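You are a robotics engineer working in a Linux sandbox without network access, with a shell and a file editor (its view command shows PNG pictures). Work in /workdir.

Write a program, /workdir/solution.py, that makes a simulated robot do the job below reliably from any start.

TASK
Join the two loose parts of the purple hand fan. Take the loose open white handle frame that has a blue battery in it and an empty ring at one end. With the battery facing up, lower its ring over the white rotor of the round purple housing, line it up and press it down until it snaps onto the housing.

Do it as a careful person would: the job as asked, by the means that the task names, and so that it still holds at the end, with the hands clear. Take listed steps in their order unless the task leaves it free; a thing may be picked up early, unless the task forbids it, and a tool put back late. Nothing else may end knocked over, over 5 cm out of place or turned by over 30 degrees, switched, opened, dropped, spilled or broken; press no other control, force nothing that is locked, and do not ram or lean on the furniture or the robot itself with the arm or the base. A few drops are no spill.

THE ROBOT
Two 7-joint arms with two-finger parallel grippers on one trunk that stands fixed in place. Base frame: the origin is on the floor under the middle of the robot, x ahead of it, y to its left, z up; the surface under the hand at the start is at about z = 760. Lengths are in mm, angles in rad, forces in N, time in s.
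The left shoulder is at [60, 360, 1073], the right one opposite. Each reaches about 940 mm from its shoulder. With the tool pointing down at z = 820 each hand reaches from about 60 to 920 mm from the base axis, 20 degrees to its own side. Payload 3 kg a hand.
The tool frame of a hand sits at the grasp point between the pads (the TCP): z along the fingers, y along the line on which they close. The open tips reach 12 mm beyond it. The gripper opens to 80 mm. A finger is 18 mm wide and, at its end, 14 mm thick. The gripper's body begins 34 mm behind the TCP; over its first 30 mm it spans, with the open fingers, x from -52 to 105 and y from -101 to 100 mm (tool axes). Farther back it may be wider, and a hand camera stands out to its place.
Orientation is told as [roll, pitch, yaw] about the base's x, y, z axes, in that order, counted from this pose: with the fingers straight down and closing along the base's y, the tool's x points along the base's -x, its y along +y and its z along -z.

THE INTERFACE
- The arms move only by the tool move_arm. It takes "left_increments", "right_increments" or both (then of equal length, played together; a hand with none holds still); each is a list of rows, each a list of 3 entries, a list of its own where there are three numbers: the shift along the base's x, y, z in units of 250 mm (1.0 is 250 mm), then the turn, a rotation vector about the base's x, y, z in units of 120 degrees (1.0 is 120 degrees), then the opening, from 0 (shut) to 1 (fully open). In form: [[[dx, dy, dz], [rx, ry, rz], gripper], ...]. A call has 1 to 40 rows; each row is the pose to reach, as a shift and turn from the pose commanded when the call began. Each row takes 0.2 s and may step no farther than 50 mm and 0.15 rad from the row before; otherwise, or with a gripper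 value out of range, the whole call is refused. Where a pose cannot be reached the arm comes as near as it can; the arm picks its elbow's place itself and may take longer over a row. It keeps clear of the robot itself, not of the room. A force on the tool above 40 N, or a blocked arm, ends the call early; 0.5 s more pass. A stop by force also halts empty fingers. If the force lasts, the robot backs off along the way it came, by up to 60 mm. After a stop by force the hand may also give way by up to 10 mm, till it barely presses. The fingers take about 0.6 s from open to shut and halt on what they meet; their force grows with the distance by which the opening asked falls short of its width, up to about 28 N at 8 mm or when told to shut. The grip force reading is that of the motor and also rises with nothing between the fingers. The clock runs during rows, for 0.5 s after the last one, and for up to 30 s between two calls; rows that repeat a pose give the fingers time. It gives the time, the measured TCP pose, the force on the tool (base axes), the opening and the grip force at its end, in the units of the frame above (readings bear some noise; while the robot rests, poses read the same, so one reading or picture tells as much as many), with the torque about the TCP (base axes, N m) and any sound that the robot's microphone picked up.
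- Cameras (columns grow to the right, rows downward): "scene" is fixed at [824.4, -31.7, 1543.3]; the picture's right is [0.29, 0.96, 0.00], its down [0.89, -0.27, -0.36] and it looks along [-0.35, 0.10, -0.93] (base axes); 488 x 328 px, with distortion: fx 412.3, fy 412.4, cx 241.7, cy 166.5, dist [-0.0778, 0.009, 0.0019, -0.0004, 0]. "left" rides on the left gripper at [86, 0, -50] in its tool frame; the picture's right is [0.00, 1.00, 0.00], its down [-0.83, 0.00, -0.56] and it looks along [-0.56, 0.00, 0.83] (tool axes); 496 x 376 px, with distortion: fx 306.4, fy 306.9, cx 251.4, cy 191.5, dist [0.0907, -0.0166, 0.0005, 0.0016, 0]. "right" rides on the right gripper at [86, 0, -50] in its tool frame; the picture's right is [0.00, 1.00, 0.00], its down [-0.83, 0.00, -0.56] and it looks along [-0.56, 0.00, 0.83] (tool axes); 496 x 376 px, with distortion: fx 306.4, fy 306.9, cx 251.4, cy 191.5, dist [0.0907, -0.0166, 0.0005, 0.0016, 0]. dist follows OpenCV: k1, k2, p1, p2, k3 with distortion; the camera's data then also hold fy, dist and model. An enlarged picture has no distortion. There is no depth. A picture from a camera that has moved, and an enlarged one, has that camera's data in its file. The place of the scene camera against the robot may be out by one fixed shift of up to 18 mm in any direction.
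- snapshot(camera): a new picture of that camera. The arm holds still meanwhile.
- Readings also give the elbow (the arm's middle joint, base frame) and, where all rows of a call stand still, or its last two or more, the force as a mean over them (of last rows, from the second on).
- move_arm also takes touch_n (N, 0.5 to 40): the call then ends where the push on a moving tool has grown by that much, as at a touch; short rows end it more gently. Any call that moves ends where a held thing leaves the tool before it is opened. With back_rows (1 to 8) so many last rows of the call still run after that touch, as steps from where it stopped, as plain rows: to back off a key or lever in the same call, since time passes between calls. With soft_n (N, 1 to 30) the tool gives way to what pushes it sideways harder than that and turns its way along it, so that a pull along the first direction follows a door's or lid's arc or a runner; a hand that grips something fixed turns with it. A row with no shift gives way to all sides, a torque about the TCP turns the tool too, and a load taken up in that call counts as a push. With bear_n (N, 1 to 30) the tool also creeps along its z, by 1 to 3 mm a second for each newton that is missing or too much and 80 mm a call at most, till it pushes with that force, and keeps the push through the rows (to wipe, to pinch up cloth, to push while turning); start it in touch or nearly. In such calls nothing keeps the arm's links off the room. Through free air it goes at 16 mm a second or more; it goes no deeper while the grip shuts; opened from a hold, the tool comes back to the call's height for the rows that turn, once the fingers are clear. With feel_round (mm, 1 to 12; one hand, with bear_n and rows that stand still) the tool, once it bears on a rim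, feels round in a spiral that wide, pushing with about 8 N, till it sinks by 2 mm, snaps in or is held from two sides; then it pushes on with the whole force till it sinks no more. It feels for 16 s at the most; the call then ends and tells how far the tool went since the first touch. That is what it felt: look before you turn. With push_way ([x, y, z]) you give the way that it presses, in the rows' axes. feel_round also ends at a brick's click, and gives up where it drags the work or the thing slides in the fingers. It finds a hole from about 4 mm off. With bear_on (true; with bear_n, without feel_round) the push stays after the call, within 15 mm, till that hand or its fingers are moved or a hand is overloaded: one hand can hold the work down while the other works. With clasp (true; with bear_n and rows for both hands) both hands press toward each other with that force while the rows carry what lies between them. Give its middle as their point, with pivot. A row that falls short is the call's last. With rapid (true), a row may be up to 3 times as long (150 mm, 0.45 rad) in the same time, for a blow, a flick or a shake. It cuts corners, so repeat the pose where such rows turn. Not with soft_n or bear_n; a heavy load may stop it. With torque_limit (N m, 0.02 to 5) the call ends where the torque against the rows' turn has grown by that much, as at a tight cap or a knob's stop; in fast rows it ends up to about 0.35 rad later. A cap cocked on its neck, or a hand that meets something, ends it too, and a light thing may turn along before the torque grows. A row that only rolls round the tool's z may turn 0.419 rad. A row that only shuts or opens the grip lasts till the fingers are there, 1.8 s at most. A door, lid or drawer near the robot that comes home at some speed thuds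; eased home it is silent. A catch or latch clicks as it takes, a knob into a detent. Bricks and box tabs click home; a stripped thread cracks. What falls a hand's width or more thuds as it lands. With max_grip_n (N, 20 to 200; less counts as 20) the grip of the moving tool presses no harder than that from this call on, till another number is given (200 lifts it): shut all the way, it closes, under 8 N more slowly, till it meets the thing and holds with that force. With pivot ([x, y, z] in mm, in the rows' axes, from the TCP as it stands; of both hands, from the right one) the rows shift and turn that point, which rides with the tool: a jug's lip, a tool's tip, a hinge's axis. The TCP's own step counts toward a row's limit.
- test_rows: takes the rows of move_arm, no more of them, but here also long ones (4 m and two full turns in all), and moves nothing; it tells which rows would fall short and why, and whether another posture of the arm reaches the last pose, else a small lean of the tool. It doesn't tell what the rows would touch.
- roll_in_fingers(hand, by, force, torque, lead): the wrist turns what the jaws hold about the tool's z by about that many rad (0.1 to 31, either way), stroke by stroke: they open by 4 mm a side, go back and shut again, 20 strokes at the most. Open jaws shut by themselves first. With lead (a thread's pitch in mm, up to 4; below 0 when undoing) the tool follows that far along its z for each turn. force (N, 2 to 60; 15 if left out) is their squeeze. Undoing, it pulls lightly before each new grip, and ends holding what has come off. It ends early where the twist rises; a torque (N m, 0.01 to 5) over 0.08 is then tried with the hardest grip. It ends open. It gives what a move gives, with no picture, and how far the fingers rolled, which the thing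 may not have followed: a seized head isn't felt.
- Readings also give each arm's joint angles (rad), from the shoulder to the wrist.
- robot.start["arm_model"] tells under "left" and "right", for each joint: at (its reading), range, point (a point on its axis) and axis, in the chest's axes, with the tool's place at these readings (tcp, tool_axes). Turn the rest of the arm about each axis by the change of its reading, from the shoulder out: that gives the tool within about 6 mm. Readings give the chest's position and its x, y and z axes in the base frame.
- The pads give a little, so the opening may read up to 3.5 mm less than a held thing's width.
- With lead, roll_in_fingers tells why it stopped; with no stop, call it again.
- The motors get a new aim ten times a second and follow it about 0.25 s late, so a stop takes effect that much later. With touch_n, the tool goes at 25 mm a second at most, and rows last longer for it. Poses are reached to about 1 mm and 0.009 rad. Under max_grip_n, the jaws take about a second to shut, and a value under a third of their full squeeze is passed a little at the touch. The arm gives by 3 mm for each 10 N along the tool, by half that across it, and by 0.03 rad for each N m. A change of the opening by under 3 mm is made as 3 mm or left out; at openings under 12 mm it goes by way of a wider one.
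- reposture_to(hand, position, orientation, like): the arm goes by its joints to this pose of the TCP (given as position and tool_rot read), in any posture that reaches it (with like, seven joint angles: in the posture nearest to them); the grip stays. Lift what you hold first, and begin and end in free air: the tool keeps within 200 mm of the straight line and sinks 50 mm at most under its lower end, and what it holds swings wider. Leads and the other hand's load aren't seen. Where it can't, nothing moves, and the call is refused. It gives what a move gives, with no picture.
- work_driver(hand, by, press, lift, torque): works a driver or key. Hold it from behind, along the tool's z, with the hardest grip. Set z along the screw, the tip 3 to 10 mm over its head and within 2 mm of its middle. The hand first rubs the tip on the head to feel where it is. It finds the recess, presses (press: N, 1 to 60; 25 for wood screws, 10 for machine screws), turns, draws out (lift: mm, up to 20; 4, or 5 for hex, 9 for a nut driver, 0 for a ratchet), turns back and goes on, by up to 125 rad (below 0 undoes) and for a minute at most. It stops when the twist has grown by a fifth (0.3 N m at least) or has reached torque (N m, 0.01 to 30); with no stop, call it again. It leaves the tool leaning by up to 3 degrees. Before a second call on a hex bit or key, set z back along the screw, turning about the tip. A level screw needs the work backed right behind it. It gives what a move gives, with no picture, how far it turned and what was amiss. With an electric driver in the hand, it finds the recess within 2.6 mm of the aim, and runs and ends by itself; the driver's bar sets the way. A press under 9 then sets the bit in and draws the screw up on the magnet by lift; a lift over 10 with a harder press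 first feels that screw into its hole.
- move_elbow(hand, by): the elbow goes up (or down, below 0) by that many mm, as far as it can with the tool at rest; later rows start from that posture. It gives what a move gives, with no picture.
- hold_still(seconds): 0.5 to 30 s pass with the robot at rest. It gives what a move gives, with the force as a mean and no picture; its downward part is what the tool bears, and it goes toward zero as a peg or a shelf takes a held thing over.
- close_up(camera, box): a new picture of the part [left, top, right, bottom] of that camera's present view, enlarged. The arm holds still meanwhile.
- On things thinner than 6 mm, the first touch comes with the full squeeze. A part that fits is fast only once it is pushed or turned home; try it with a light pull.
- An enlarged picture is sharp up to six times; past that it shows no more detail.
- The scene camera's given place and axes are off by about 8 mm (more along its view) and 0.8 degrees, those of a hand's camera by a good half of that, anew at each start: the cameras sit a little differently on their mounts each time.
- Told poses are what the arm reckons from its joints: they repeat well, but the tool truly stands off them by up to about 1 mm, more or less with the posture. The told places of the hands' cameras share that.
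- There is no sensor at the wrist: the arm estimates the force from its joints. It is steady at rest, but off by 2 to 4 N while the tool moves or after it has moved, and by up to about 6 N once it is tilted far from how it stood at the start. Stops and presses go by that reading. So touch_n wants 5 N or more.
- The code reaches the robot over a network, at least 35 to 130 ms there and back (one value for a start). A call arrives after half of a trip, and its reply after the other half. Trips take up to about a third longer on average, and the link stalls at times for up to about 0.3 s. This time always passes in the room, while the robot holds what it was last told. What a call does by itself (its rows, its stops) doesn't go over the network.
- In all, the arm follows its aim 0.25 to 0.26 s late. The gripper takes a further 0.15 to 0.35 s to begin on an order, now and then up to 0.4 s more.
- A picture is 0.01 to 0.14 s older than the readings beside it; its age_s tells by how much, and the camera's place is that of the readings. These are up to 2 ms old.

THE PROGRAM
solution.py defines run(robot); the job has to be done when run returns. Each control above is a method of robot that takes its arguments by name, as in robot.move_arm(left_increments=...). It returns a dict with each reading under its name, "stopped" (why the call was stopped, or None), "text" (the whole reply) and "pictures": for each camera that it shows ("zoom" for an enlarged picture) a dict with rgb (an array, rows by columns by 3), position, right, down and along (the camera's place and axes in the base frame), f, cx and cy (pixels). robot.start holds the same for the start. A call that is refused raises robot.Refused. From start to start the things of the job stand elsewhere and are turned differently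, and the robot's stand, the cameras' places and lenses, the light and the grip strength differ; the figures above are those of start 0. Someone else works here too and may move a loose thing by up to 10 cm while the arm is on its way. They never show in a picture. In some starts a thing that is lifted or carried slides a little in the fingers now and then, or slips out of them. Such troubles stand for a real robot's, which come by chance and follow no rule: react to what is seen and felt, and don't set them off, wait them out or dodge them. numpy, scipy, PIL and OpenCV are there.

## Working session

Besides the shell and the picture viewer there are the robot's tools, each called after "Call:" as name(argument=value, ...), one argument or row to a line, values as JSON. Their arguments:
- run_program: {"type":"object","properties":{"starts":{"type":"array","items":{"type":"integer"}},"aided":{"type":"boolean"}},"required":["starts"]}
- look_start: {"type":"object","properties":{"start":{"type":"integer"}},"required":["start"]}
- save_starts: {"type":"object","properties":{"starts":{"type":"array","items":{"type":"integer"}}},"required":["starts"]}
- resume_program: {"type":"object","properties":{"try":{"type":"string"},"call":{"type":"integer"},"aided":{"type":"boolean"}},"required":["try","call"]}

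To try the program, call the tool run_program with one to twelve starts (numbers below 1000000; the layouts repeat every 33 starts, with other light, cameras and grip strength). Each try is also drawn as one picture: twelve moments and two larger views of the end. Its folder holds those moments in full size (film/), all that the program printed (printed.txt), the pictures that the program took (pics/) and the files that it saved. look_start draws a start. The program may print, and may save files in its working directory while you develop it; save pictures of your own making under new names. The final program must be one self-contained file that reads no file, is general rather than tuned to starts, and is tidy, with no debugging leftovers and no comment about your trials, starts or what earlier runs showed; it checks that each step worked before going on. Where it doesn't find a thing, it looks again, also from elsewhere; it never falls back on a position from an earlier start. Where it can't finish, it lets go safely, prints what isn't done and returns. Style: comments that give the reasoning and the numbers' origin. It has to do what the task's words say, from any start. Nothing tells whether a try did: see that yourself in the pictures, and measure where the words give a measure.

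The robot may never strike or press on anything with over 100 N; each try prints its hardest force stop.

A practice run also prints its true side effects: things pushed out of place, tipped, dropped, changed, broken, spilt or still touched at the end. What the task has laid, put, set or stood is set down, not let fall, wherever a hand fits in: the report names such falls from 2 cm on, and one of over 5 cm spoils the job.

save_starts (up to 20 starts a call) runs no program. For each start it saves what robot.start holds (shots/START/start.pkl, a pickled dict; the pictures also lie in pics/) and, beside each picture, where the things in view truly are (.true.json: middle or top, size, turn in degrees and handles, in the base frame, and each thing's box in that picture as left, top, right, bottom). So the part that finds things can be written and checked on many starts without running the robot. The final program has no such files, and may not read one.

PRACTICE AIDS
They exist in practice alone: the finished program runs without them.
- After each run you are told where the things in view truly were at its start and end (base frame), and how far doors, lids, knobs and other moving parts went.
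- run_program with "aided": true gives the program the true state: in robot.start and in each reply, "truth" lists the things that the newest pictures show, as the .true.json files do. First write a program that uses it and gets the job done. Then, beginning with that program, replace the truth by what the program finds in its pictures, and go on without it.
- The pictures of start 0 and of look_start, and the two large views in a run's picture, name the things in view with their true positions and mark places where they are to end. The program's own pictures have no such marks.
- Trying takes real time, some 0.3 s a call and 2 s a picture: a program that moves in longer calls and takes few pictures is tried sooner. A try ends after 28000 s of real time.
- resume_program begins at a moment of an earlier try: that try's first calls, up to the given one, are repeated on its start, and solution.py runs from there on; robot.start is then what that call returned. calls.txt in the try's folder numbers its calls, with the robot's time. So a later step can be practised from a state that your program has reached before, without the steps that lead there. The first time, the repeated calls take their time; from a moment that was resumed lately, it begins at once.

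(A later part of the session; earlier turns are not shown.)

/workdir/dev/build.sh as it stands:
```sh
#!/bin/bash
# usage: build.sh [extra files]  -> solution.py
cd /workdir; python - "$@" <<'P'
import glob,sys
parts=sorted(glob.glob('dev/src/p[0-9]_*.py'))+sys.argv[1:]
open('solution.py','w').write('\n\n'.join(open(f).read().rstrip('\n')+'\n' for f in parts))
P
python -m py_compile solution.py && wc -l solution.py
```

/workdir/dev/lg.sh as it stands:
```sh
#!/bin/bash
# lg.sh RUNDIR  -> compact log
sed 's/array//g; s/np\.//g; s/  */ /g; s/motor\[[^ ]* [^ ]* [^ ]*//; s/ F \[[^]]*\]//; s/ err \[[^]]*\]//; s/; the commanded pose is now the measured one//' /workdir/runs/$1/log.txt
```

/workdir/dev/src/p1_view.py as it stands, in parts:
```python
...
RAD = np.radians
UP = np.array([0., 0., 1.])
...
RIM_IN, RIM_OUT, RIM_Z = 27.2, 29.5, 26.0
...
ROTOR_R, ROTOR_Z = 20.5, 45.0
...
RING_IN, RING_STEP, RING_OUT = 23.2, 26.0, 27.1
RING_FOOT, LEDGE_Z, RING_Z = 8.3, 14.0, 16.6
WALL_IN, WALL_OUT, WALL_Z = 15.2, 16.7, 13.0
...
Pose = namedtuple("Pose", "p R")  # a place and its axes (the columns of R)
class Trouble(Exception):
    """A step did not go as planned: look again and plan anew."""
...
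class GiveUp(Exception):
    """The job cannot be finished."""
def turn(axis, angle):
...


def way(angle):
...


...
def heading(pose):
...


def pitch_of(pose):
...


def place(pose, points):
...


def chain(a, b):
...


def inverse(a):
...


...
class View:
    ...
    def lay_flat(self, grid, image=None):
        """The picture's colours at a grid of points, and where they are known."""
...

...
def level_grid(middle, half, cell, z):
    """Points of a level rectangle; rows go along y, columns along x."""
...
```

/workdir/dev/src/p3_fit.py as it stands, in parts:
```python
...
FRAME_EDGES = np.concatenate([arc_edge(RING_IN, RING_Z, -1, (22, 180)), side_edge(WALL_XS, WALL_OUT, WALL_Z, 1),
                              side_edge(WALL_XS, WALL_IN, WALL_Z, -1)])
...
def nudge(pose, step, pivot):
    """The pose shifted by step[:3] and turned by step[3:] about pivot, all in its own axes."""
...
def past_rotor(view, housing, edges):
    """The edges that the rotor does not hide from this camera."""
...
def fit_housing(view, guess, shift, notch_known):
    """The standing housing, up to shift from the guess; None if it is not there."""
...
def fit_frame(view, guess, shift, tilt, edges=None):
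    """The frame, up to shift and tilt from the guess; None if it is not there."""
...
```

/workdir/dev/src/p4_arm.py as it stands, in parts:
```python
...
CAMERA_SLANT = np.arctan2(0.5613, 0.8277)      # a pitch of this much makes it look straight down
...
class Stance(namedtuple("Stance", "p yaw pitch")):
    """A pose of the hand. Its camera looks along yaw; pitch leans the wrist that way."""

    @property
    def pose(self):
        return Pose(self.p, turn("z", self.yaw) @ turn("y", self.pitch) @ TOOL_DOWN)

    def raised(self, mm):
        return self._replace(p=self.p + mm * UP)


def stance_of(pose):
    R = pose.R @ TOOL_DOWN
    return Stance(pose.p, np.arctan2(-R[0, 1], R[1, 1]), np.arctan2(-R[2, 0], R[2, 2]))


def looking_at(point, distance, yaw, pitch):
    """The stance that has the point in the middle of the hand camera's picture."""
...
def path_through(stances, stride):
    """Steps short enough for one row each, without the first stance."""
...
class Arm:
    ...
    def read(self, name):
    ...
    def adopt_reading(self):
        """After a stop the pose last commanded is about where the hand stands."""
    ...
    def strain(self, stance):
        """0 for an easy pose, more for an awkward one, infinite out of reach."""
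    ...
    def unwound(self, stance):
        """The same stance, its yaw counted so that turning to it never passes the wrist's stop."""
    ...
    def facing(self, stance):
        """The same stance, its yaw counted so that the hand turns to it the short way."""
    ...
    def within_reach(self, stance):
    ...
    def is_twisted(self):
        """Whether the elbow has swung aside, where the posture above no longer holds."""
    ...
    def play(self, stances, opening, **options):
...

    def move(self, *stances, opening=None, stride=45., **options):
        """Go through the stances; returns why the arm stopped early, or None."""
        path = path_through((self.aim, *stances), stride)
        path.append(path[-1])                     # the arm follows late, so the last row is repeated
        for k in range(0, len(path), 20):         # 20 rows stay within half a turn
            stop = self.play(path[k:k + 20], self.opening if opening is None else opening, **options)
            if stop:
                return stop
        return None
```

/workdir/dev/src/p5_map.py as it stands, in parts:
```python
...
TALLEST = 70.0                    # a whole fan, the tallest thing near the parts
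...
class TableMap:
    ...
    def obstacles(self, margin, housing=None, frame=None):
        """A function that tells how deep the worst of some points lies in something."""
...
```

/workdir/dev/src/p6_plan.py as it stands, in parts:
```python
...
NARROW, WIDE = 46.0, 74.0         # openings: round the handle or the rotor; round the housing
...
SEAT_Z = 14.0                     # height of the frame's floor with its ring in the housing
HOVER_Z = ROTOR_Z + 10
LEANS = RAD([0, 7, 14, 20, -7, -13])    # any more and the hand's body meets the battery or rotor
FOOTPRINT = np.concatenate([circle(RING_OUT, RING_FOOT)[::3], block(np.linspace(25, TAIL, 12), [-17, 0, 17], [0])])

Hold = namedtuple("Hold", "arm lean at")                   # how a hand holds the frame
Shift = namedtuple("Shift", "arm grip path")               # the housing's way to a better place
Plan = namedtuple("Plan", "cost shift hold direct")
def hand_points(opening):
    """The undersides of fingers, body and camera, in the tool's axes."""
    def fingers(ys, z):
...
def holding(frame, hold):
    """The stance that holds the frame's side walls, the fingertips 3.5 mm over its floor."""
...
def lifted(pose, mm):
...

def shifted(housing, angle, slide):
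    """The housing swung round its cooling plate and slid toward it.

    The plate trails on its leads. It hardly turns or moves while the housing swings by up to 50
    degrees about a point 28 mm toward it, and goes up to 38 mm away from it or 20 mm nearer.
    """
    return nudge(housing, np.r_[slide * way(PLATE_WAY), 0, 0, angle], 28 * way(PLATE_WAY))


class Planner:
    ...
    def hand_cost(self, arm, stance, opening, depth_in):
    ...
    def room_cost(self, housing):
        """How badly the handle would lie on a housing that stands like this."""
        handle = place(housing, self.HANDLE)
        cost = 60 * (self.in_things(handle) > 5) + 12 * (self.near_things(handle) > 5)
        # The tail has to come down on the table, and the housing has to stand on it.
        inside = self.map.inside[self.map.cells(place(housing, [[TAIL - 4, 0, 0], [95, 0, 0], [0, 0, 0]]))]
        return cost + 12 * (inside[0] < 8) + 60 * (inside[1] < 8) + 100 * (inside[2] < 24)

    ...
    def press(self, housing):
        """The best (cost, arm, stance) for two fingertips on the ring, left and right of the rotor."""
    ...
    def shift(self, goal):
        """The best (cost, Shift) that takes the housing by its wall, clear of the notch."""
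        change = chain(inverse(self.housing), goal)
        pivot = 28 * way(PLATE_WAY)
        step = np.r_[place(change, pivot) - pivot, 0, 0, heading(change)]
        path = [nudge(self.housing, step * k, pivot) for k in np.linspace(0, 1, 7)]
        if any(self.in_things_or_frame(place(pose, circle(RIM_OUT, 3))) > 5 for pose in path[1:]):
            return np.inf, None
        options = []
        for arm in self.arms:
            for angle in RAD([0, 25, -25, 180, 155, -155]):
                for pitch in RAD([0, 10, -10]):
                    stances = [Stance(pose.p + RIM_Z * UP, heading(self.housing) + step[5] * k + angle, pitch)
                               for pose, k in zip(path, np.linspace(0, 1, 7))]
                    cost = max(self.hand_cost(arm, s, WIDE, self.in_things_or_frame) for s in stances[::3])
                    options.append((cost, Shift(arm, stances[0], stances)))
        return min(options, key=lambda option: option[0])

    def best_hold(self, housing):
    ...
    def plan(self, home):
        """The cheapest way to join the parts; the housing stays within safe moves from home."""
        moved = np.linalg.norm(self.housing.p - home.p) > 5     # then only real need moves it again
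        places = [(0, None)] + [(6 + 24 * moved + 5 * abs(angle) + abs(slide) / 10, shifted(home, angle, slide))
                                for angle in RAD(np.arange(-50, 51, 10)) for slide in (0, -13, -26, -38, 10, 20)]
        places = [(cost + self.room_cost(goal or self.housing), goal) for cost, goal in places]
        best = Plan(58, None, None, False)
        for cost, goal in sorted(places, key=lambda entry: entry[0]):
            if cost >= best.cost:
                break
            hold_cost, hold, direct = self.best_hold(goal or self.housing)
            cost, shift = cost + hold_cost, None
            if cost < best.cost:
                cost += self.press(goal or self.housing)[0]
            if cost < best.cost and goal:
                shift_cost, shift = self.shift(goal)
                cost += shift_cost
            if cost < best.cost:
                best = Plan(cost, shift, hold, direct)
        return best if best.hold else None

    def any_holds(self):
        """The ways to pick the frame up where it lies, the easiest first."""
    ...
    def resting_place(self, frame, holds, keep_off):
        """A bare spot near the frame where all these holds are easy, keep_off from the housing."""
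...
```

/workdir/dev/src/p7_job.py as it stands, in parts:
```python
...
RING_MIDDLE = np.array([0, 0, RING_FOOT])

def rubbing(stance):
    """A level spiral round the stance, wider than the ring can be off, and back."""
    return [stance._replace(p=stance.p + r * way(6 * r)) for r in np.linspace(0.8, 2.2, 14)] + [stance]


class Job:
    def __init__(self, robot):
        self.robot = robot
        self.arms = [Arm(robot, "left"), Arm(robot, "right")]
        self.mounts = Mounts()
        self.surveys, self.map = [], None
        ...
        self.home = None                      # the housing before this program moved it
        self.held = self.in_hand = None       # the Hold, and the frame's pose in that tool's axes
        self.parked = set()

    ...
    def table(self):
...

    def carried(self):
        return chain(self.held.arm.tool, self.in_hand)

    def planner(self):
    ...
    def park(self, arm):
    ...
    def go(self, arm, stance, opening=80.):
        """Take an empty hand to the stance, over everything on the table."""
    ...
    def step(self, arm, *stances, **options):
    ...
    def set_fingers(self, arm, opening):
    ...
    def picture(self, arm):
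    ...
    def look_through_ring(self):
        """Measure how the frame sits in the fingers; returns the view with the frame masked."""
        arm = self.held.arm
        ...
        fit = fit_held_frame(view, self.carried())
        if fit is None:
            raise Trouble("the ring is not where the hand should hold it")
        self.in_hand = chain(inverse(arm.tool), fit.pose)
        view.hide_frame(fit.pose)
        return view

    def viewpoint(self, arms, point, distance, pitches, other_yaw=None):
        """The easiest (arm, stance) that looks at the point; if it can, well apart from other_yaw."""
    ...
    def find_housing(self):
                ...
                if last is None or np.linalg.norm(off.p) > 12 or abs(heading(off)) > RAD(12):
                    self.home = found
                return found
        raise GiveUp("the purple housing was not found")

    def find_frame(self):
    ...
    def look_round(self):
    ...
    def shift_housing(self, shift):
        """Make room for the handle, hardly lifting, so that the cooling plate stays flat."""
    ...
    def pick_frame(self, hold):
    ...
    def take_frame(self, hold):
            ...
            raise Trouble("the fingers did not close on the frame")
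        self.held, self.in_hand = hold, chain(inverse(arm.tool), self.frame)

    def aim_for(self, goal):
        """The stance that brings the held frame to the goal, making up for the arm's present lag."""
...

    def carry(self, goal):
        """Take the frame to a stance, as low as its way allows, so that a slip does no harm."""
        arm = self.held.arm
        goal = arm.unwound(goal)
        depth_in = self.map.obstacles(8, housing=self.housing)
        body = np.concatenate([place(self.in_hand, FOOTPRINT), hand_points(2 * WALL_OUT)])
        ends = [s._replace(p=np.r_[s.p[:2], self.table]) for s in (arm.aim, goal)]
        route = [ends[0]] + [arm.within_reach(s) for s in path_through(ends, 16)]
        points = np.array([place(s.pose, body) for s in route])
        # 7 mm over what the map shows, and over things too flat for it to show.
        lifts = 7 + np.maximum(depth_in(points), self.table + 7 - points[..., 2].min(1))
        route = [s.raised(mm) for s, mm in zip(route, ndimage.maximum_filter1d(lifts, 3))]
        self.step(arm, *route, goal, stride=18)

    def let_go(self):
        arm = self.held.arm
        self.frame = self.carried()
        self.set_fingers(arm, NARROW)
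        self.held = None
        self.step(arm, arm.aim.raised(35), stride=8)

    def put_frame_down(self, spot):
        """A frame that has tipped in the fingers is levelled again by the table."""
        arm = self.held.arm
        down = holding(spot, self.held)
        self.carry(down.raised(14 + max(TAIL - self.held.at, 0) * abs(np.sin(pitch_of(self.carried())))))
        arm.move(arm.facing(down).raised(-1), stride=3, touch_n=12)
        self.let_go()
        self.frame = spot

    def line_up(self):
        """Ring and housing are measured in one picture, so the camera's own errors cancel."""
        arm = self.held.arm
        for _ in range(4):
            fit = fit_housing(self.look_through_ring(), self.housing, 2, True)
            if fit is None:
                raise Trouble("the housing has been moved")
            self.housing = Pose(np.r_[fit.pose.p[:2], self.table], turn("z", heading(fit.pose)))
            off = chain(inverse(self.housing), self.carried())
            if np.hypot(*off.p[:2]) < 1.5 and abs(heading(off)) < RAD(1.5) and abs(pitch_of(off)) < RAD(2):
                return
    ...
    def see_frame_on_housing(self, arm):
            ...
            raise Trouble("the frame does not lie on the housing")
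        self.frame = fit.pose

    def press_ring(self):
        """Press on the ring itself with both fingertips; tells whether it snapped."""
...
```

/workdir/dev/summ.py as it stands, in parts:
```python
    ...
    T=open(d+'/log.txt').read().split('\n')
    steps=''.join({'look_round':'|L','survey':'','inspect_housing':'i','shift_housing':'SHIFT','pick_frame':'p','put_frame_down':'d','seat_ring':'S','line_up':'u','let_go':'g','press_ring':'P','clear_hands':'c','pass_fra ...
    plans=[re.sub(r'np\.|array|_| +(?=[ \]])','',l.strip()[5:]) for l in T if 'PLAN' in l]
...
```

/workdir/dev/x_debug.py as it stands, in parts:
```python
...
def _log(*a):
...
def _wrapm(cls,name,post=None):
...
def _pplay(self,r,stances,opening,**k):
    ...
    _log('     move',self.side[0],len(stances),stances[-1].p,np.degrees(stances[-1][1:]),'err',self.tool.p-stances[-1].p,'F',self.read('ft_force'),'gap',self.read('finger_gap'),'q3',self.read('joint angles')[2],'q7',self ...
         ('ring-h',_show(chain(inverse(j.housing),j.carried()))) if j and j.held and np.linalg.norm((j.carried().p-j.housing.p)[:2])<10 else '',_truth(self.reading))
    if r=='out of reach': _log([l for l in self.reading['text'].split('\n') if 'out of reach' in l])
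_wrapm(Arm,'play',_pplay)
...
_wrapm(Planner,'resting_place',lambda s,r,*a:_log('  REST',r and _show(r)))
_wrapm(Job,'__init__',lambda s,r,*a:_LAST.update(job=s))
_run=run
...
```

View /workdir/dev/m.png

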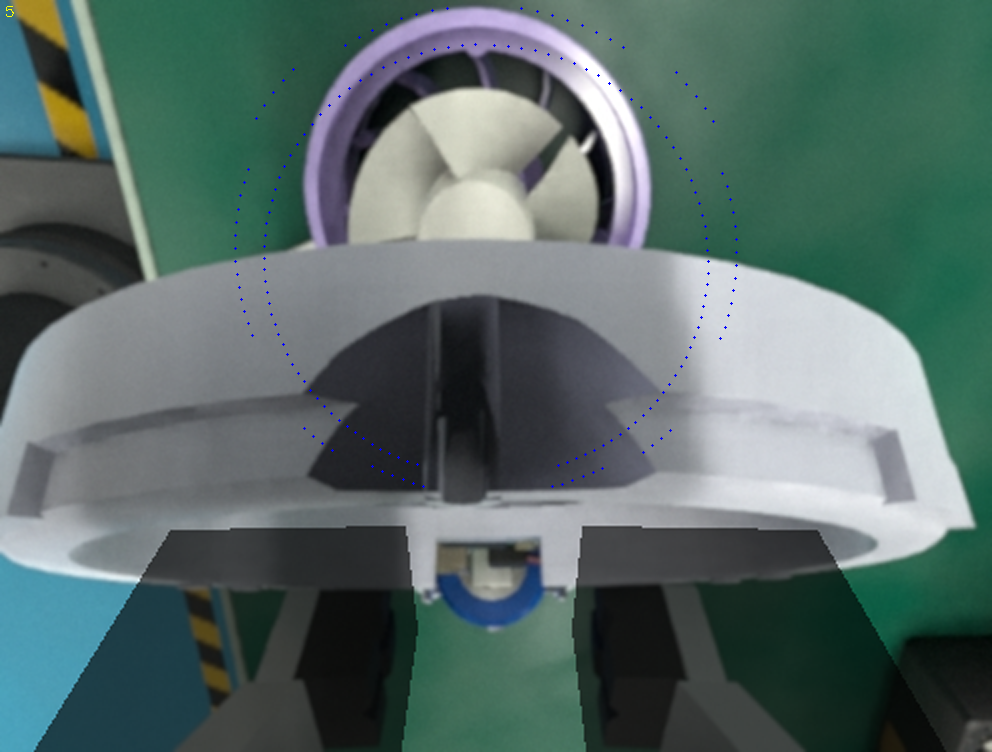

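View /workdir/runs/025_start10/film.png

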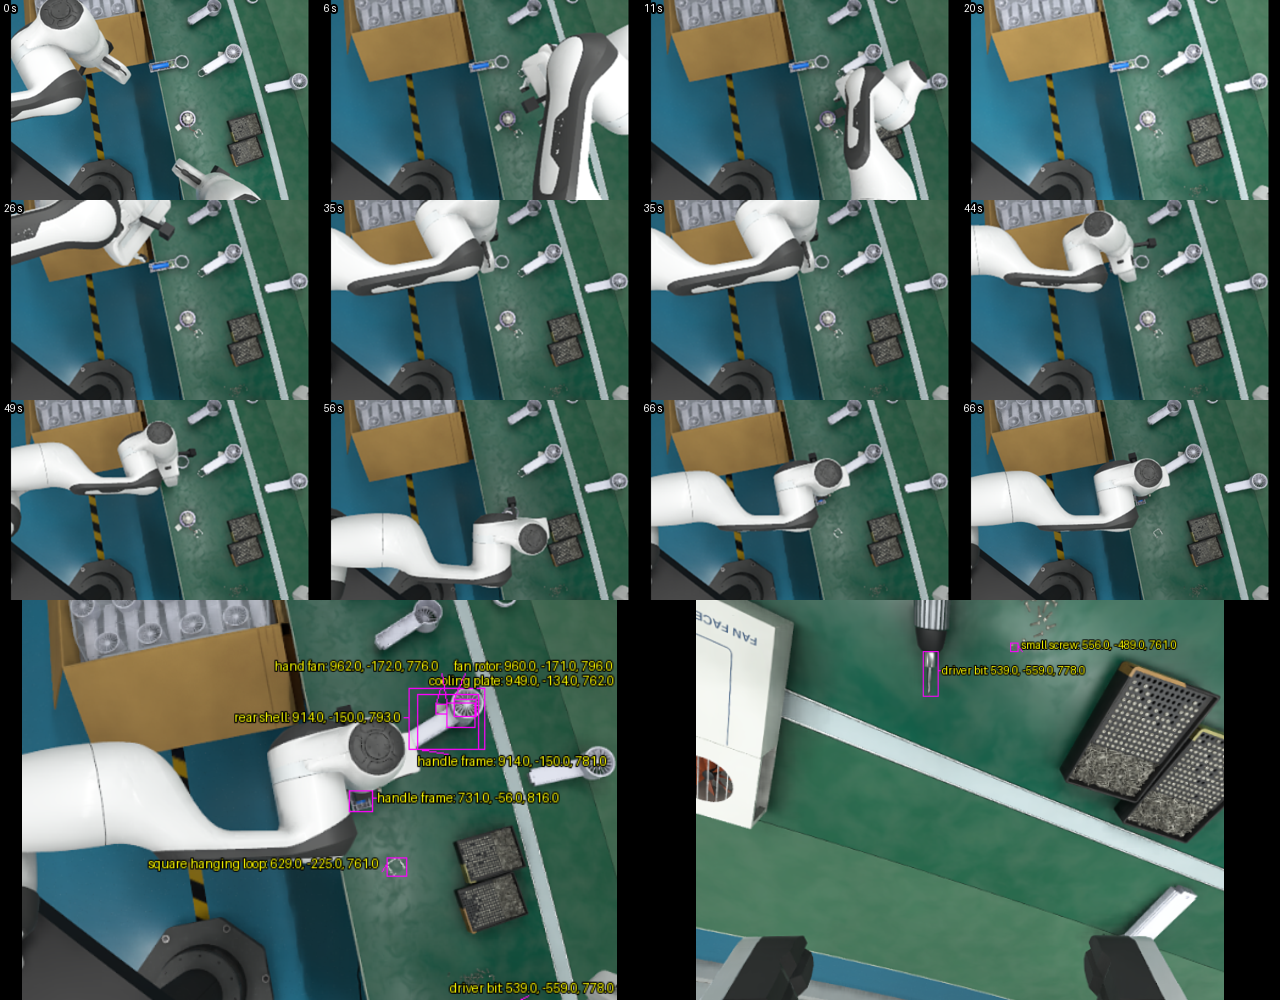

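```bash
cd /workdir; tail -12 runs/025_start10/calls.txt | cut -c1-220; cat runs/025_start10/printed.txt | tail -5; grep -h "ring-h" runs/02[234]_*/log.txt | sed 's/.*handl/handl/' | awk -F/ '{print $NF}' | sort -n | uniq -c
```

```text
20 39.6 s move_arm
21 39.7 s snapshot
22 43.9 s move_arm
23 43.9 s snapshot
24 47.2 s move_arm
25 49.2 s move_arm
26 51.2 s move_arm
27 55.8 s move_arm
28 57.0 s move_arm
29 57.0 s snapshot
30 58.5 s move_arm
31 65.7 s move_arm
    self.step(arm, *route, goal, stride=18)
    ~~~~~~~~~^^^^^^^^^^^^^^^^^^^^^^^^^^^^^^
  File "solution.py", line 1019, in step
    raise Trouble(f"the {arm.side} arm was stopped: {stop}")
<run_path>.Trouble: the left arm was stopped: stopped in row 16 (left hand): the force on the tool passed its limit at 52 N (the readings are from after the stop); the commanded pose is now the measured one
     73 0
     50 1
      9 2
      5 3
      2 4
     16 7
      4 8
      5 9
      2 11
```

```bash
cd /workdir; cat dev/x_seat.py; dev/lg.sh 024_start14 | grep -v "^ move r [38] " | cut -c1-190 | tail -42; cat runs/024_start14/printed.txt
```

```text
def _state(self,tag):
    arm=self.held.arm; off=chain(inverse(self.housing),self.carried())
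    _log('EXP',tag,_show(off),'F',arm.read('ft_force'),_truth(arm.reading))
def _seat(self):
    arm=self.held.arm
    for mode in MODES:
      for dx,dy in OFFS:
        self.line_up()
        H=nudge(self.housing,np.array([dx,dy,0,0,0,0.]),np.zeros(3))
        _log('EXP ---',mode,dx,dy)
        if mode=='rub':
            for height in (HOVER_Z-6,SEAT_Z+12,SEAT_Z+6):
                self.step(arm,self.aim_for(lifted(H,height)),stride=5)
            arm.move(self.aim_for(lifted(H,SEAT_Z-1)),stride=1.5); _state(self,'down')
            for k in range(2):
                if self.carried().p[2]>self.table+SEAT_Z+1.3:
                    self.step(arm,*rubbing(arm.aim)); _state(self,'rub')
        else:
            T=lambda x,z,a: nudge(lifted(H,z),np.array([x,0,0,0,RAD(a),0.]),RING_MIDDLE)
            for height in (HOVER_Z-6,SEAT_Z+12):
                self.step(arm,self.aim_for(lifted(H,height)),stride=5)
            self.step(arm,self.aim_for(T(1.2,SEAT_Z+8,-6)),stride=3)
            arm.move(self.aim_for(T(1.2,SEAT_Z+3.3,-6)),stride=1.5); _state(self,'dip')
            arm.move(self.aim_for(T(-1.8,SEAT_Z+2.6,-6)),stride=1.); _state(self,'push')
            arm.move(self.aim_for(T(-1.8,SEAT_Z+1,-3)),self.aim_for(T(-1.5,SEAT_Z-0.5,0)),stride=1.); _state(self,'level')
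        fit=fit_held_frame(self.picture(arm),self.carried()); _log('EXP vis',fit and _show(chain(inverse(self.housing),fit.pose)))
        self.step(arm,arm.aim.raised(7),stride=2); _state(self,'up')
        self.step(arm,arm.aim.raised(HOVER_Z-SEAT_Z-7),stride=6)
        self.housing=Pose(np.r_[self.carried().p[:2]-(H.p-self.housing.p)[:2]*.5,self.table],self.housing.R)
    raise GiveUp('exp')
Job.seat_ring=_seat
MODES=['rub','tilt']
OFFS=[(1.2,0),(-1.2,0),(0,1.2),(0,-1.2),(1,1),(-1,-1)]
survey t None cpu 1
 move l 11 [ 576.76 547.92 1030. ] [20. 0.] gap 80.1 q3 -0.229 q7 -0.009 
 move r 19 [ 832.84 -291.64 1070.38] [-105. 34.14] gap 80.1 q3 0.148 q7 1.642 
inspect_housing t 10.9 cpu 1
 fit_housing guess [ 854. -260. 760. 0. 0. 0.] -> (([ 856.62, -261.11, 756.35, -0. , 0. , -115.3 ]), 0.96, 196)
 move r 20 [ 845.48 -277.11 871.24] [18.53 0. ] gap 80.1 q3 0.145 q7 -0.169 
 move r 18 [ 847.98 -253.98 872.4 ] [135. 10.] gap 80.1 q3 0.382 q7 -1.972 
 fit_housing guess [ 856.62 -261.11 756.35 -0. 0. -115.3 ] -> (([ 852.41, -270.41, 754.21, 0.04, 0.03, -115.61]), 0.95, 196)
 learn [ 852.15 -265.57 759.57 0. 0. -115.47] L [0. 0. 0. 0. 0. 0.] R [-2.94 5.04 -3.14 -0.13 -0.08 0. ] table 759.57
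survey t 22.8 cpu 3
 move r 11 [ 750.7 48.29 1069.95] [150. 34.14] gap 80.1 q3 0.33 q7 -1.695  handl[793.0, 14.0, 771.0]/-135.0/0
survey t 28.9 cpu 3
survey t 28.9 cpu 3
 PLAN (41.4, 'right', 0, False_, ('right', ([-21.97, 19.42, 0. ]), 50, 10)) room 72
shift_housing t 28.9 cpu 11
 move r 17 [ 836.72 -278.3 860.57] [219.53 10. ] gap 73.9 q3 0.648 q7 -3.506  handl[793.0, 14.0, 771.0]/-135.0/0
 fit_housing guess [ 852.15 -265.57 759.57 0. 0. -115.47] -> (([ 852.13, -265.35, 759.68, -0.03, -0.01, -115.36]), 0.95, 196)
 move r 2 [ 852.13 -265.35 821.57] [219.53 10. ] gap 73.9 q3 0.616 q7 -3.517 
 move r 7 [ 852.13 -265.35 785.57] [219.53 10. ] gap 73.9 q3 0.595 q7 -3.522 
 move r 5 [ 852.13 -265.35 785.57] [219.53 10. ] gap 57.9 q3 0.595 q7 -3.522 
 move r 15 [ 830.15 -245.93 785.57] [269.53 10. ] gap 57.9 q3 1.56 q7 -3.644 out of reach 
['right hand out of reach, approached as far as the arm can: row 6 (row 6: joint 2, 7 at its end (1 is at the shoulder); short by 1.0 mm and 0.07 rad)']
 move r 5 [ 845.3 -257.4 789.1] [236.45 9.91] gap 73.9 q3 1.559 q7 -3.644 
clear_hands t 50.2 cpu 11
 move r 7 [ 845.3 -257.4 869.57] [236.45 9.91] gap 73.9 q3 1.395 q7 -3.629 
 move r 20 [ 711.1 -402.85 994.57] [108.23 0. ] gap 79.9 q3 1.457 q7 -1.377 
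 move r 19 [ 576.9 -548.3 1029.57] [-20. 0.] gap 79.9 q3 1.583 q7 0.508 
look_round t 61.1 cpu 11
survey t 61.1 cpu 11
 move r 16 [ 834.14 -298.84 1069.95] [-105. 34.14] gap 79.9 q3 0.216 q7 1.658 
inspect_housing t 71.2 cpu 12
 fit_housing guess [ 841.3 -257.2 759.57 0. 0. 0. ] -> (([ 844.85, -258.31, 759.21, -0.01, 0.01, -95.84]), 0.93, 196)
 move r 20 [ 834.02 -271.27 870.92] [21.56 0. ] gap 79.9 q3 0.225 q7 -0.182  handl[793.0, 14.0, 771.0]/-135.0/0
 move r 15 [ 837.04 -249.82 871.97] [120. 10.] gap 79.9 q3 0.372 q7 -1.681  handl[793.0, 14.0, 771.0]/-135.0/0
 fit_housing guess [ 844.85 -258.31 759.21 -0.01 0.01 -95.84] -> (([ 844.86, -258.25, 759.47, 0.04, 0.02, -96.49]), 0.92, 196)
 learn [ 844.86 -258.31 759.56 0. 0. -96.17] L [0. 0. 0. 0. 0. 0.] R [-2.93 5.04 -3.25 -0.13 -0.07 0. ] table 759.56
survey t 82.4 cpu 12
 move r 10 [ 756.73 35.02 1069.94] [150. 34.14] gap 79.9 q3 0.396 q7 -1.679  handl[793.0, 14.0, 771.0]/-135.0/0
survey t 88.0 cpu 13
survey t 88.0 cpu 13
 PLAN None room 72
end t 88.0 cpu 21
Looking again: the right arm was stopped: out of reach.
Not done: there is no room or reach to set the frame on the housing.
```

```bash
cd /workdir; cat dev/t_map.py; python dev/t_map.py 24.14 0
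```

```text
exec(open('dev/lib.py').read())
import time
n=sys.argv[1]; k=int(sys.argv[2]) if len(sys.argv)>2 else 0
e=[e for e in runlog(n) if e[0]=='plan'][k]
sv,table,h,f,home=unplan(e)
t=time.time(); M=TableMap(sv,table,h,f); print('map',time.time()-t)
c=(h.p+f.p)/2 if f else h.p
cv2.imwrite('dev/m.png',np.hstack(np.split(mapim(M,sv,h,f,3,(c[0]-200,c[0]+200,c[1]-220,c[1]+220)),2)))
r=FakeRobot(9); arms=[Arm(r,'left'),Arm(r,'right')]
t=time.time(); P=Planner(arms,M,h,f); p=P.plan(home); print(p and (p.cost,p.hold.arm.side,p.hold.lean,p.direct,p.shift and p.shift.grip), P.room_cost(h),time.time()-t)
for s in sv:
    pts=stereo_points(s,table)
    for nm,q in (('cooler',place(h,45*way(PLATE_WAY))),('rotor',h.p),('plug',place(h,61*way(RAD(22))))):
        z=pts[np.linalg.norm((pts-q)[:,:2],axis=1)<9,2]-table; print(nm,len(z) and np.percentile(z,[5,50,95]))
map 4.840564012527466
(np.float64(41.36827861473941), 'right', np.float64(0.0), np.False_, Stance(p=array([ 852.15, -265.57,  785.57]), yaw=np.float64(-2.4517209147774626), pitch=np.float64(0.17453292519943295))) 72 0.5958247184753418
cooler [0.03 3.08 7.42]
rotor [38.9  42.05 45.3 ]
plug [3.22 5.55 6.91]
cooler 0
rotor 0
plug 0
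```

View /workdir/dev/m.png

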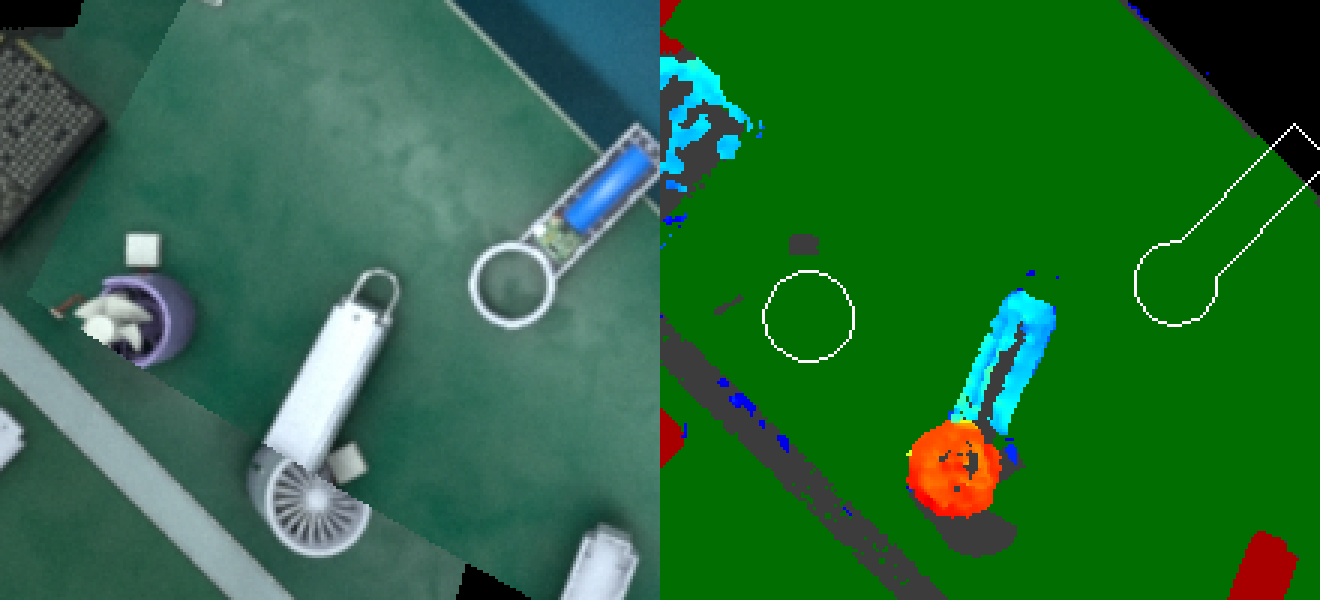

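```bash
cd /workdir; cp -r dev/src dev/src_ctx4; python - <<'P'
import re
p='dev/src/p6_plan.py'; s=open(p).read()
s=s.replace("""                    cost = max(self.hand_cost(arm, s, WIDE, self.in_things_or_frame) for s in stances[::3])
                    options.append((cost, Shift(arm, stances[0], stances)))
        return min(options, key=lambda option: option[0])
""","""                    # The wrist cannot pass its stop with the housing in the fingers.
                    if np.ptp([arm.unwound(s).yaw - s.yaw for s in stances]) < 1:
                        cost = max(self.hand_cost(arm, s, WIDE, self.in_things_or_frame) for s in stances[::3])
                        options.append((cost, Shift(arm, stances[0], stances)))
        return min(options, key=lambda option: option[0], default=(np.inf, None))
""")
s=s.replace("""        places = [(cost + self.room_cost(goal or self.housing), goal) for cost, goal in places]
        best = Plan(58, None, None, False)
""","""        rooms = [self.room_cost(goal or self.housing) for _, goal in places]
        places = [(cost + room, goal) for (cost, goal), room in zip(places, rooms) if room < NO_ROOM]
        best = Plan(np.inf, None, None, False)
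""")
s=s.replace("cost = 60 * (self.in_things(handle) > 5)","cost = NO_ROOM * (self.in_things(handle) > 5)")
s=s.replace("return cost + 12 * (inside[0] < 8) + 60 * (inside[1] < 8) + 100 * (inside[2] < 24)","return cost + 12 * (inside[0] < 8) + NO_ROOM * (inside[1] < 8 or inside[2] < 24)")
s=s.replace("HOVER_Z = ROTOR_Z + 10\n","HOVER_Z = ROTOR_Z + 10\nNO_ROOM = 60                      # a cost that rules a place out\n")
open(p,'w').write(s)

p='dev/src/p7_job.py'; s=open(p).read()
a=s.index("def rubbing"); b=s.index("class Job")
s=s[:a]+'''def rubbing(stance, width):
    """A level spiral out from the stance, and back."""
    return [stance._replace(p=stance.p + width * k * way(13 * k)) for k in np.linspace(0.35, 1, 14)] + [stance]


'''+s[b:]
s=s.replace("""        self.held = self.in_hand = None       # the Hold, and the frame's pose in that tool's axes
""","""        self.doubt = 0                        # how far the housing may be from there
        self.hold = None                      # how the frame is or was last held
        self.in_hand = None                   # while it is held: its pose in that tool's axes
        self.tips = [0.]                      # and by how much it may have tipped from that pose
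        self.ring_is_on = False               # whether the ring has come down onto the housing
""")
s=s.replace("""    def carried(self):
        return chain(self.held.arm.tool, self.in_hand)
""","""    @property
    def snapped(self):
        return any(arm.heard_snap for arm in self.arms)

    def carried(self):
        return chain(self.hold.arm.tool, self.in_hand)

    def load(self):
        \"\"\"The undersides of the hand and the held frame, in the tool's axes.\"\"\"
        frame = place(self.in_hand, FOOTPRINT)
        return np.concatenate([hand_points(2 * WALL_OUT)] + [frame @ turn("y", tip) for tip in self.tips])
""")
s=s.replace("""        if fit is None:
            raise Trouble("the ring is not where the hand should hold it")
""","""        if fit is None:
            self.tips = RAD([-45, -20, 0, 20, 45])      # tipped any farther, it meets the gripper
            raise Trouble("the ring is not where the hand should hold it")
""")
s=s.replace("self.held.arm","self.hold.arm")
s=s.replace("""        self.held, self.in_hand = hold, chain(inverse(arm.tool), self.frame)
""","""        self.hold, self.in_hand, self.tips = hold, chain(inverse(arm.tool), self.frame), [0.]
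""")
s=s.replace("""                    self.home = found
                return found
""","""                    self.home = found
                self.doubt = 0
                return found
""")
a=s.index("    def carry(self, goal):")
s=s[:a]+'''    def carry(self, goal):
        """Take the frame to a stance, as low as its way allows, so that a slip does no harm."""
        arm = self.hold.arm
        depth_in = self.map.obstacles(8, housing=self.housing)
        goal = arm.unwound(goal)
        ends = [s._replace(p=np.r_[s.p[:2], self.table]) for s in (arm.aim, goal)]
        route = [ends[0]] + [arm.within_reach(s) for s in path_through(ends, 16)]
        points = np.array([place(s.pose, self.load()) for s in route])
        # 7 mm over what the map shows, over things too flat for it to show, and over a lost housing.
        unseen = self.table + (ROTOR_Z if self.doubt else 7)
        lifts = 7 + np.maximum(depth_in(points), unseen - points[..., 2].min(1))
        route = [s.raised(mm) for s, mm in zip(route, ndimage.maximum_filter1d(lifts, 3))]
        self.step(arm, *route, goal, stride=18)

    def let_go(self):
        arm = self.hold.arm
        self.frame, self.in_hand = self.carried(), None
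        self.set_fingers(arm, NARROW)
        self.step(arm, arm.aim.raised(35), stride=8)

    def put_frame_down(self, spot):
        """A frame that has tipped in the fingers is levelled again by the table."""
        arm = self.hold.arm
        down = holding(spot, self.hold)
        self.carry(down.raised(self.table + 14 - place(down.pose, self.load())[:, 2].min()))
        arm.move(arm.facing(down).raised(-1), stride=3, touch_n=12)
        self.let_go()
        self.frame = spot

    def ring_to(self, height):
        """The stance that has the ring level at this height over the housing."""
        arm = self.hold.arm
        stance = self.aim_for(lifted(self.housing, height))
        if not LEANS.min() - RAD(4) < stance.pitch < LEANS.max() + RAD(4) or not np.isfinite(arm.strain(stance)):
            raise Trouble("the frame has tipped too far in the fingers")
        return stance

    def line_up(self):
        """Ring and housing are measured in one picture, so the camera's own errors cancel."""
        arm = self.hold.arm
        for _ in range(5):
            view = self.look_through_ring()
            fit = fit_housing(view, self.housing, 2, True) or fit_housing(view, self.housing, 7, True)
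            if fit is None:
                self.doubt = 100
                raise Trouble("the housing has been moved")
            self.housing = standing(fit.pose, self.table)
            off = chain(inverse(self.housing), self.carried())
            if np.hypot(*off.p[:2]) < 1.5 and abs(heading(off)) < RAD(1.5) and abs(pitch_of(off)) < RAD(2):
                return
            self.step(arm, self.ring_to(HOVER_Z))
        raise Trouble("the ring does not stay over the housing")

    def lower_ring(self):
        """Down over the rotor, to just above the rim."""
        arm = self.hold.arm
        self.line_up()
        if self.planner().hand_cost(arm, self.ring_to(SEAT_Z), NARROW, self.map.obstacles(2)) == np.inf:
            raise Trouble("held like this, the frame leaves the hand no room")
        for height in (HOVER_Z - 6, SEAT_Z + 14, SEAT_Z + 9, SEAT_Z + 6):
            self.step(arm, self.ring_to(height), stride=5, touch_n=8)

    def seat_ring(self):
        """The fit is closer than the arm's aim, so the ring is rubbed round till it drops in."""
        arm = self.hold.arm
        self.ring_is_on = True
        for width in (0, 2.2, 3):
            # Aiming 1 mm too low makes the arm push with 5 to 10 N; more would tip the frame.
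            if arm.move(self.ring_to(SEAT_Z - 1), stride=1.5, touch_n=18) is None and width:
                self.step(arm, *rubbing(arm.aim, width))
            self.look_through_ring()
            # Lying on the rim, the ring stands 2.5 to 3 mm higher than in its seat.
            if place(self.carried(), [RING_IN, 0, 0])[2] < self.table + SEAT_Z + 1.7:
                break
        self.let_go()

    def see_frame_on_housing(self, arm):
        """Let go, the frame rests on the sill and with its tail on the table, 7 degrees off level."""
        guess = nudge(lifted(self.housing, SEAT_Z), np.array([0, 0, 0, 0, RAD(7), 0]), np.array([RIM_OUT, 0, 0]))
        point = place(guess, [20, 0, RING_Z])
        stance = looking_at(point, 170, heading(guess), RAD(20))
        if not np.isfinite(arm.strain(stance)):
            _, stance = self.viewpoint([arm], point, 170, [CAMERA_SLANT, RAD(20)])
        up = np.array([SEAT_Z * UP, np.zeros(3)])
        for shift in (3, 7):
            self.go(arm, stance)
            view = self.picture(arm)
            fit = fit_frame(view, guess, shift, RAD(6), past_rotor(view, self.housing, FRAME_EDGES + up) - up)
            if fit:
                self.frame, self.housing = fit.pose, standing(nudge(fit.pose, np.r_[RING_MIDDLE, 0, 0, 0], np.zeros(3)), self.table)
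                return
            _, stance = self.viewpoint([arm], point, 170, [CAMERA_SLANT, RAD(20)], stance.yaw)
        self.ring_is_on = False
        raise Trouble("the frame does not lie on the housing")

    def press_ring(self):
        """Press on the ring itself with both fingertips; pushed by its handle, it only tips."""
        arm = self.planner().press(self.housing)[1]
        for feel in (0, 3, 4):
            self.see_frame_on_housing(arm)
            if self.snapped:
                return
            _, arm, stance = self.planner().press(self.housing)
            self.go(arm, stance.raised(25), NARROW)
            stance = arm.facing(stance)
            self.step(arm, stance.raised(9), stride=8, touch_n=10)
            # The catches take at about 18 N. If they did not, the ring may still lie on the rim.
            arm.move(stance.raised(-25), stride=1.5, touch_n=8 if feel else 24)
            if feel:
                arm.feel_round(feel, 30)
            self.step(arm, stance.raised(30), stride=8)
        self.see_frame_on_housing(arm)

    def housing_comes_along(self):
        """Lift the frame by 8 mm: the rotor keeps its place in the picture only if it rises too."""
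        arm = self.hold.arm
        before = self.picture(arm)
        self.step(arm, arm.aim.raised(8), stride=2)
        after = self.picture(arm)
        rotor = level_grid(self.housing.p, 14, 0.5, self.table + ROTOR_Z - 5)
        stayed, rose = (np.abs(after.lay_flat(rotor + k * (after.camera.p - before.camera.p))[0]
                               - before.lay_flat(rotor)[0]).mean() for k in (0, 1))
        return rose < stayed

    def seat_again(self):
        """Take the handle again. A ring that sticks in the housing is not lifted any higher."""
        arm = self.hold.arm
        self.go(arm, holding(self.frame, self.hold).raised(40), NARROW)
        self.take_frame(self.hold)
        down = arm.aim
        if self.housing_comes_along():
            self.step(arm, down, stride=2)
        else:
            self.ring_is_on = False
            self.step(arm, self.ring_to(HOVER_Z), stride=6)
            self.lower_ring()
        self.seat_ring()

    def pass_frame_on(self, planner, hold):
        """Lay the frame where it can be taken with this hold."""
        for first in planner.any_holds()[:3]:
            spot = planner.resting_place(self.frame, [first, hold], RIM_OUT + 15)
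            if spot:
                self.pick_frame(first)
                self.put_frame_down(spot)
                return
        raise GiveUp("the frame cannot be brought into reach of the hand that has to set it")

    def make_ready(self):
        """Bring both parts to where one hand can join them; returns that hand's Hold."""
        for _ in range(5):
            planner = self.planner()
            plan = planner.plan(self.home)
            if plan is None:
                raise GiveUp("there is no room or reach to set the frame on the housing")
            if plan.shift:
                self.shift_housing(plan.shift)
            elif not plan.direct:
                self.pass_frame_on(planner, plan.hold)
            else:
                return plan.hold
        raise Trouble("the parts do not come to lie as planned")

    def attempt(self):
        if not self.ring_is_on:
            self.look_round()
            self.pick_frame(self.make_ready())
            self.carry(self.ring_to(HOVER_Z))
            self.lower_ring()
            self.seat_ring()
        self.press_ring()
        if not self.snapped:
            self.seat_again()
            raise Trouble("the ring did not snap in and has been set anew")

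    def lay_frame_aside(self):
        arm = self.hold.arm
        if abs(arm.read("finger_gap") - 2 * WALL_OUT) > 4:
            self.frame, self.in_hand = self.carried(), None
        elif self.ring_is_on:
            self.let_go()
        else:
            spot = self.planner().resting_place(self.carried(), [self.hold], RIM_OUT + 15 + self.doubt)
            self.put_frame_down(spot or self.frame)

    def clear_hands(self):
        """Lay down a frame that is still held, and lift both hands off the table's things."""
        for _ in range(3):
            try:
                if self.in_hand:
                    self.lay_frame_aside()
            except Trouble as reason:
                print(f"While laying the frame down: {reason}.")
        if self.in_hand:
            arm = self.hold.arm
            arm.move(arm.aim.raised(self.table - arm.aim.p[2]), stride=3, touch_n=8)
            self.frame, self.in_hand = self.carried(), None
            self.set_fingers(arm, NARROW)
        for arm in self.arms:
            if arm.aim.p[2] < self.table + TALLEST + 30:
                arm.move(arm.aim.raised(self.table + TALLEST + 40 - arm.aim.p[2]), stride=15)
            if arm.is_twisted():
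                self.park(arm)


def run(robot):
    job = Job(robot)
    for _ in range(8):
        try:
            job.attempt()
        except GiveUp as reason:
            print(f"Giving up: {reason}.")
            break
        except (Trouble, robot.Refused) as reason:
            print(f"Trouble: {reason}.")
        finally:
            job.clear_hands()
        if job.snapped:
            break
    for arm in job.arms:
        job.park(arm)
    print("The frame is snapped onto the housing." if job.snapped else
          "Not done: the frame is not snapped onto the housing.")
'''
open(p,'w').write(s)

p='dev/src/p6_plan.py'; s=open(p).read()
s=s.replace('''def shifted(housing''','''def standing(pose, table):
    """The pose set upright on the table."""
    return Pose(np.r_[pose.p[:2], table], turn("z", heading(pose)))


def shifted(housing''')
open(p,'w').write(s)

p='dev/src/p4_arm.py'; s=open(p).read()
s=s.replace('''    def move(self, *stances''','''    def feel_round(self, width, force):
        """Feel for the way in under a light push, then push home with the force."""
        self.play([self.aim] * 3, self.opening, feel_round=width, bear_n=force, push_way=[0, 0, -1])
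        self.adopt_reading()

    def move(self, *stances''')
open(p,'w').write(s)
p='dev/x_debug.py'; s=open(p).read()
s=s.replace("'holds_to_a_pull'","'seat_again','lower_ring','see_frame_on_housing'").replace("j.held and","j.in_hand and")
s=s.replace("_wrapm(Job,'__init__'","_wrapm(Job,'housing_comes_along',lambda s,r:_log('  ALONG',r))\n_wrapm(Job,'__init__'")
s=s.replace("    if r=='out of reach'","    if 'feel_round' in k: _log('  FEEL',self.reading['text'][:400])\n    if r=='out of reach'")
open(p,'w').write(s)
p='dev/summ.py'; s=open(p).read()
s=s.replace("'holds_to_a_pull':'PULL'","'seat_again':'AGAIN','see_frame_on_housing':'v'")
open(p,'w').write(s)
P
grep -n "self.held" dev/src/*.py; dev/build.sh dev/x_debug.py; python dev/t_map.py 24.14 0 | head -2
```

```text
1528 solution.py
map 5.427240371704102
(np.float64(41.68907399754275), 'right', np.float64(0.0), np.False_, Stance(p=array([ 852.15, -265.57,  785.57]), yaw=np.float64(0.6898717388123305), pitch=np.float64(-0.17453292519943295))) 72 1.246232271194458
```

```bash
cd /workdir; python - <<'P'
p='dev/src/p7_job.py'; s=open(p).read()
s=s.replace("""                self.frame, self.housing = fit.pose, standing(nudge(fit.pose, np.r_[RING_MIDDLE, 0, 0, 0], np.zeros(3)), self.table)
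""","""                self.frame = fit.pose
                self.housing = standing(Pose(place(fit.pose, RING_MIDDLE), fit.pose.R), self.table)
""")
open(p,'w').write(s)
P
dev/build.sh dev/x_debug.py
```

```text
1529 solution.py
```

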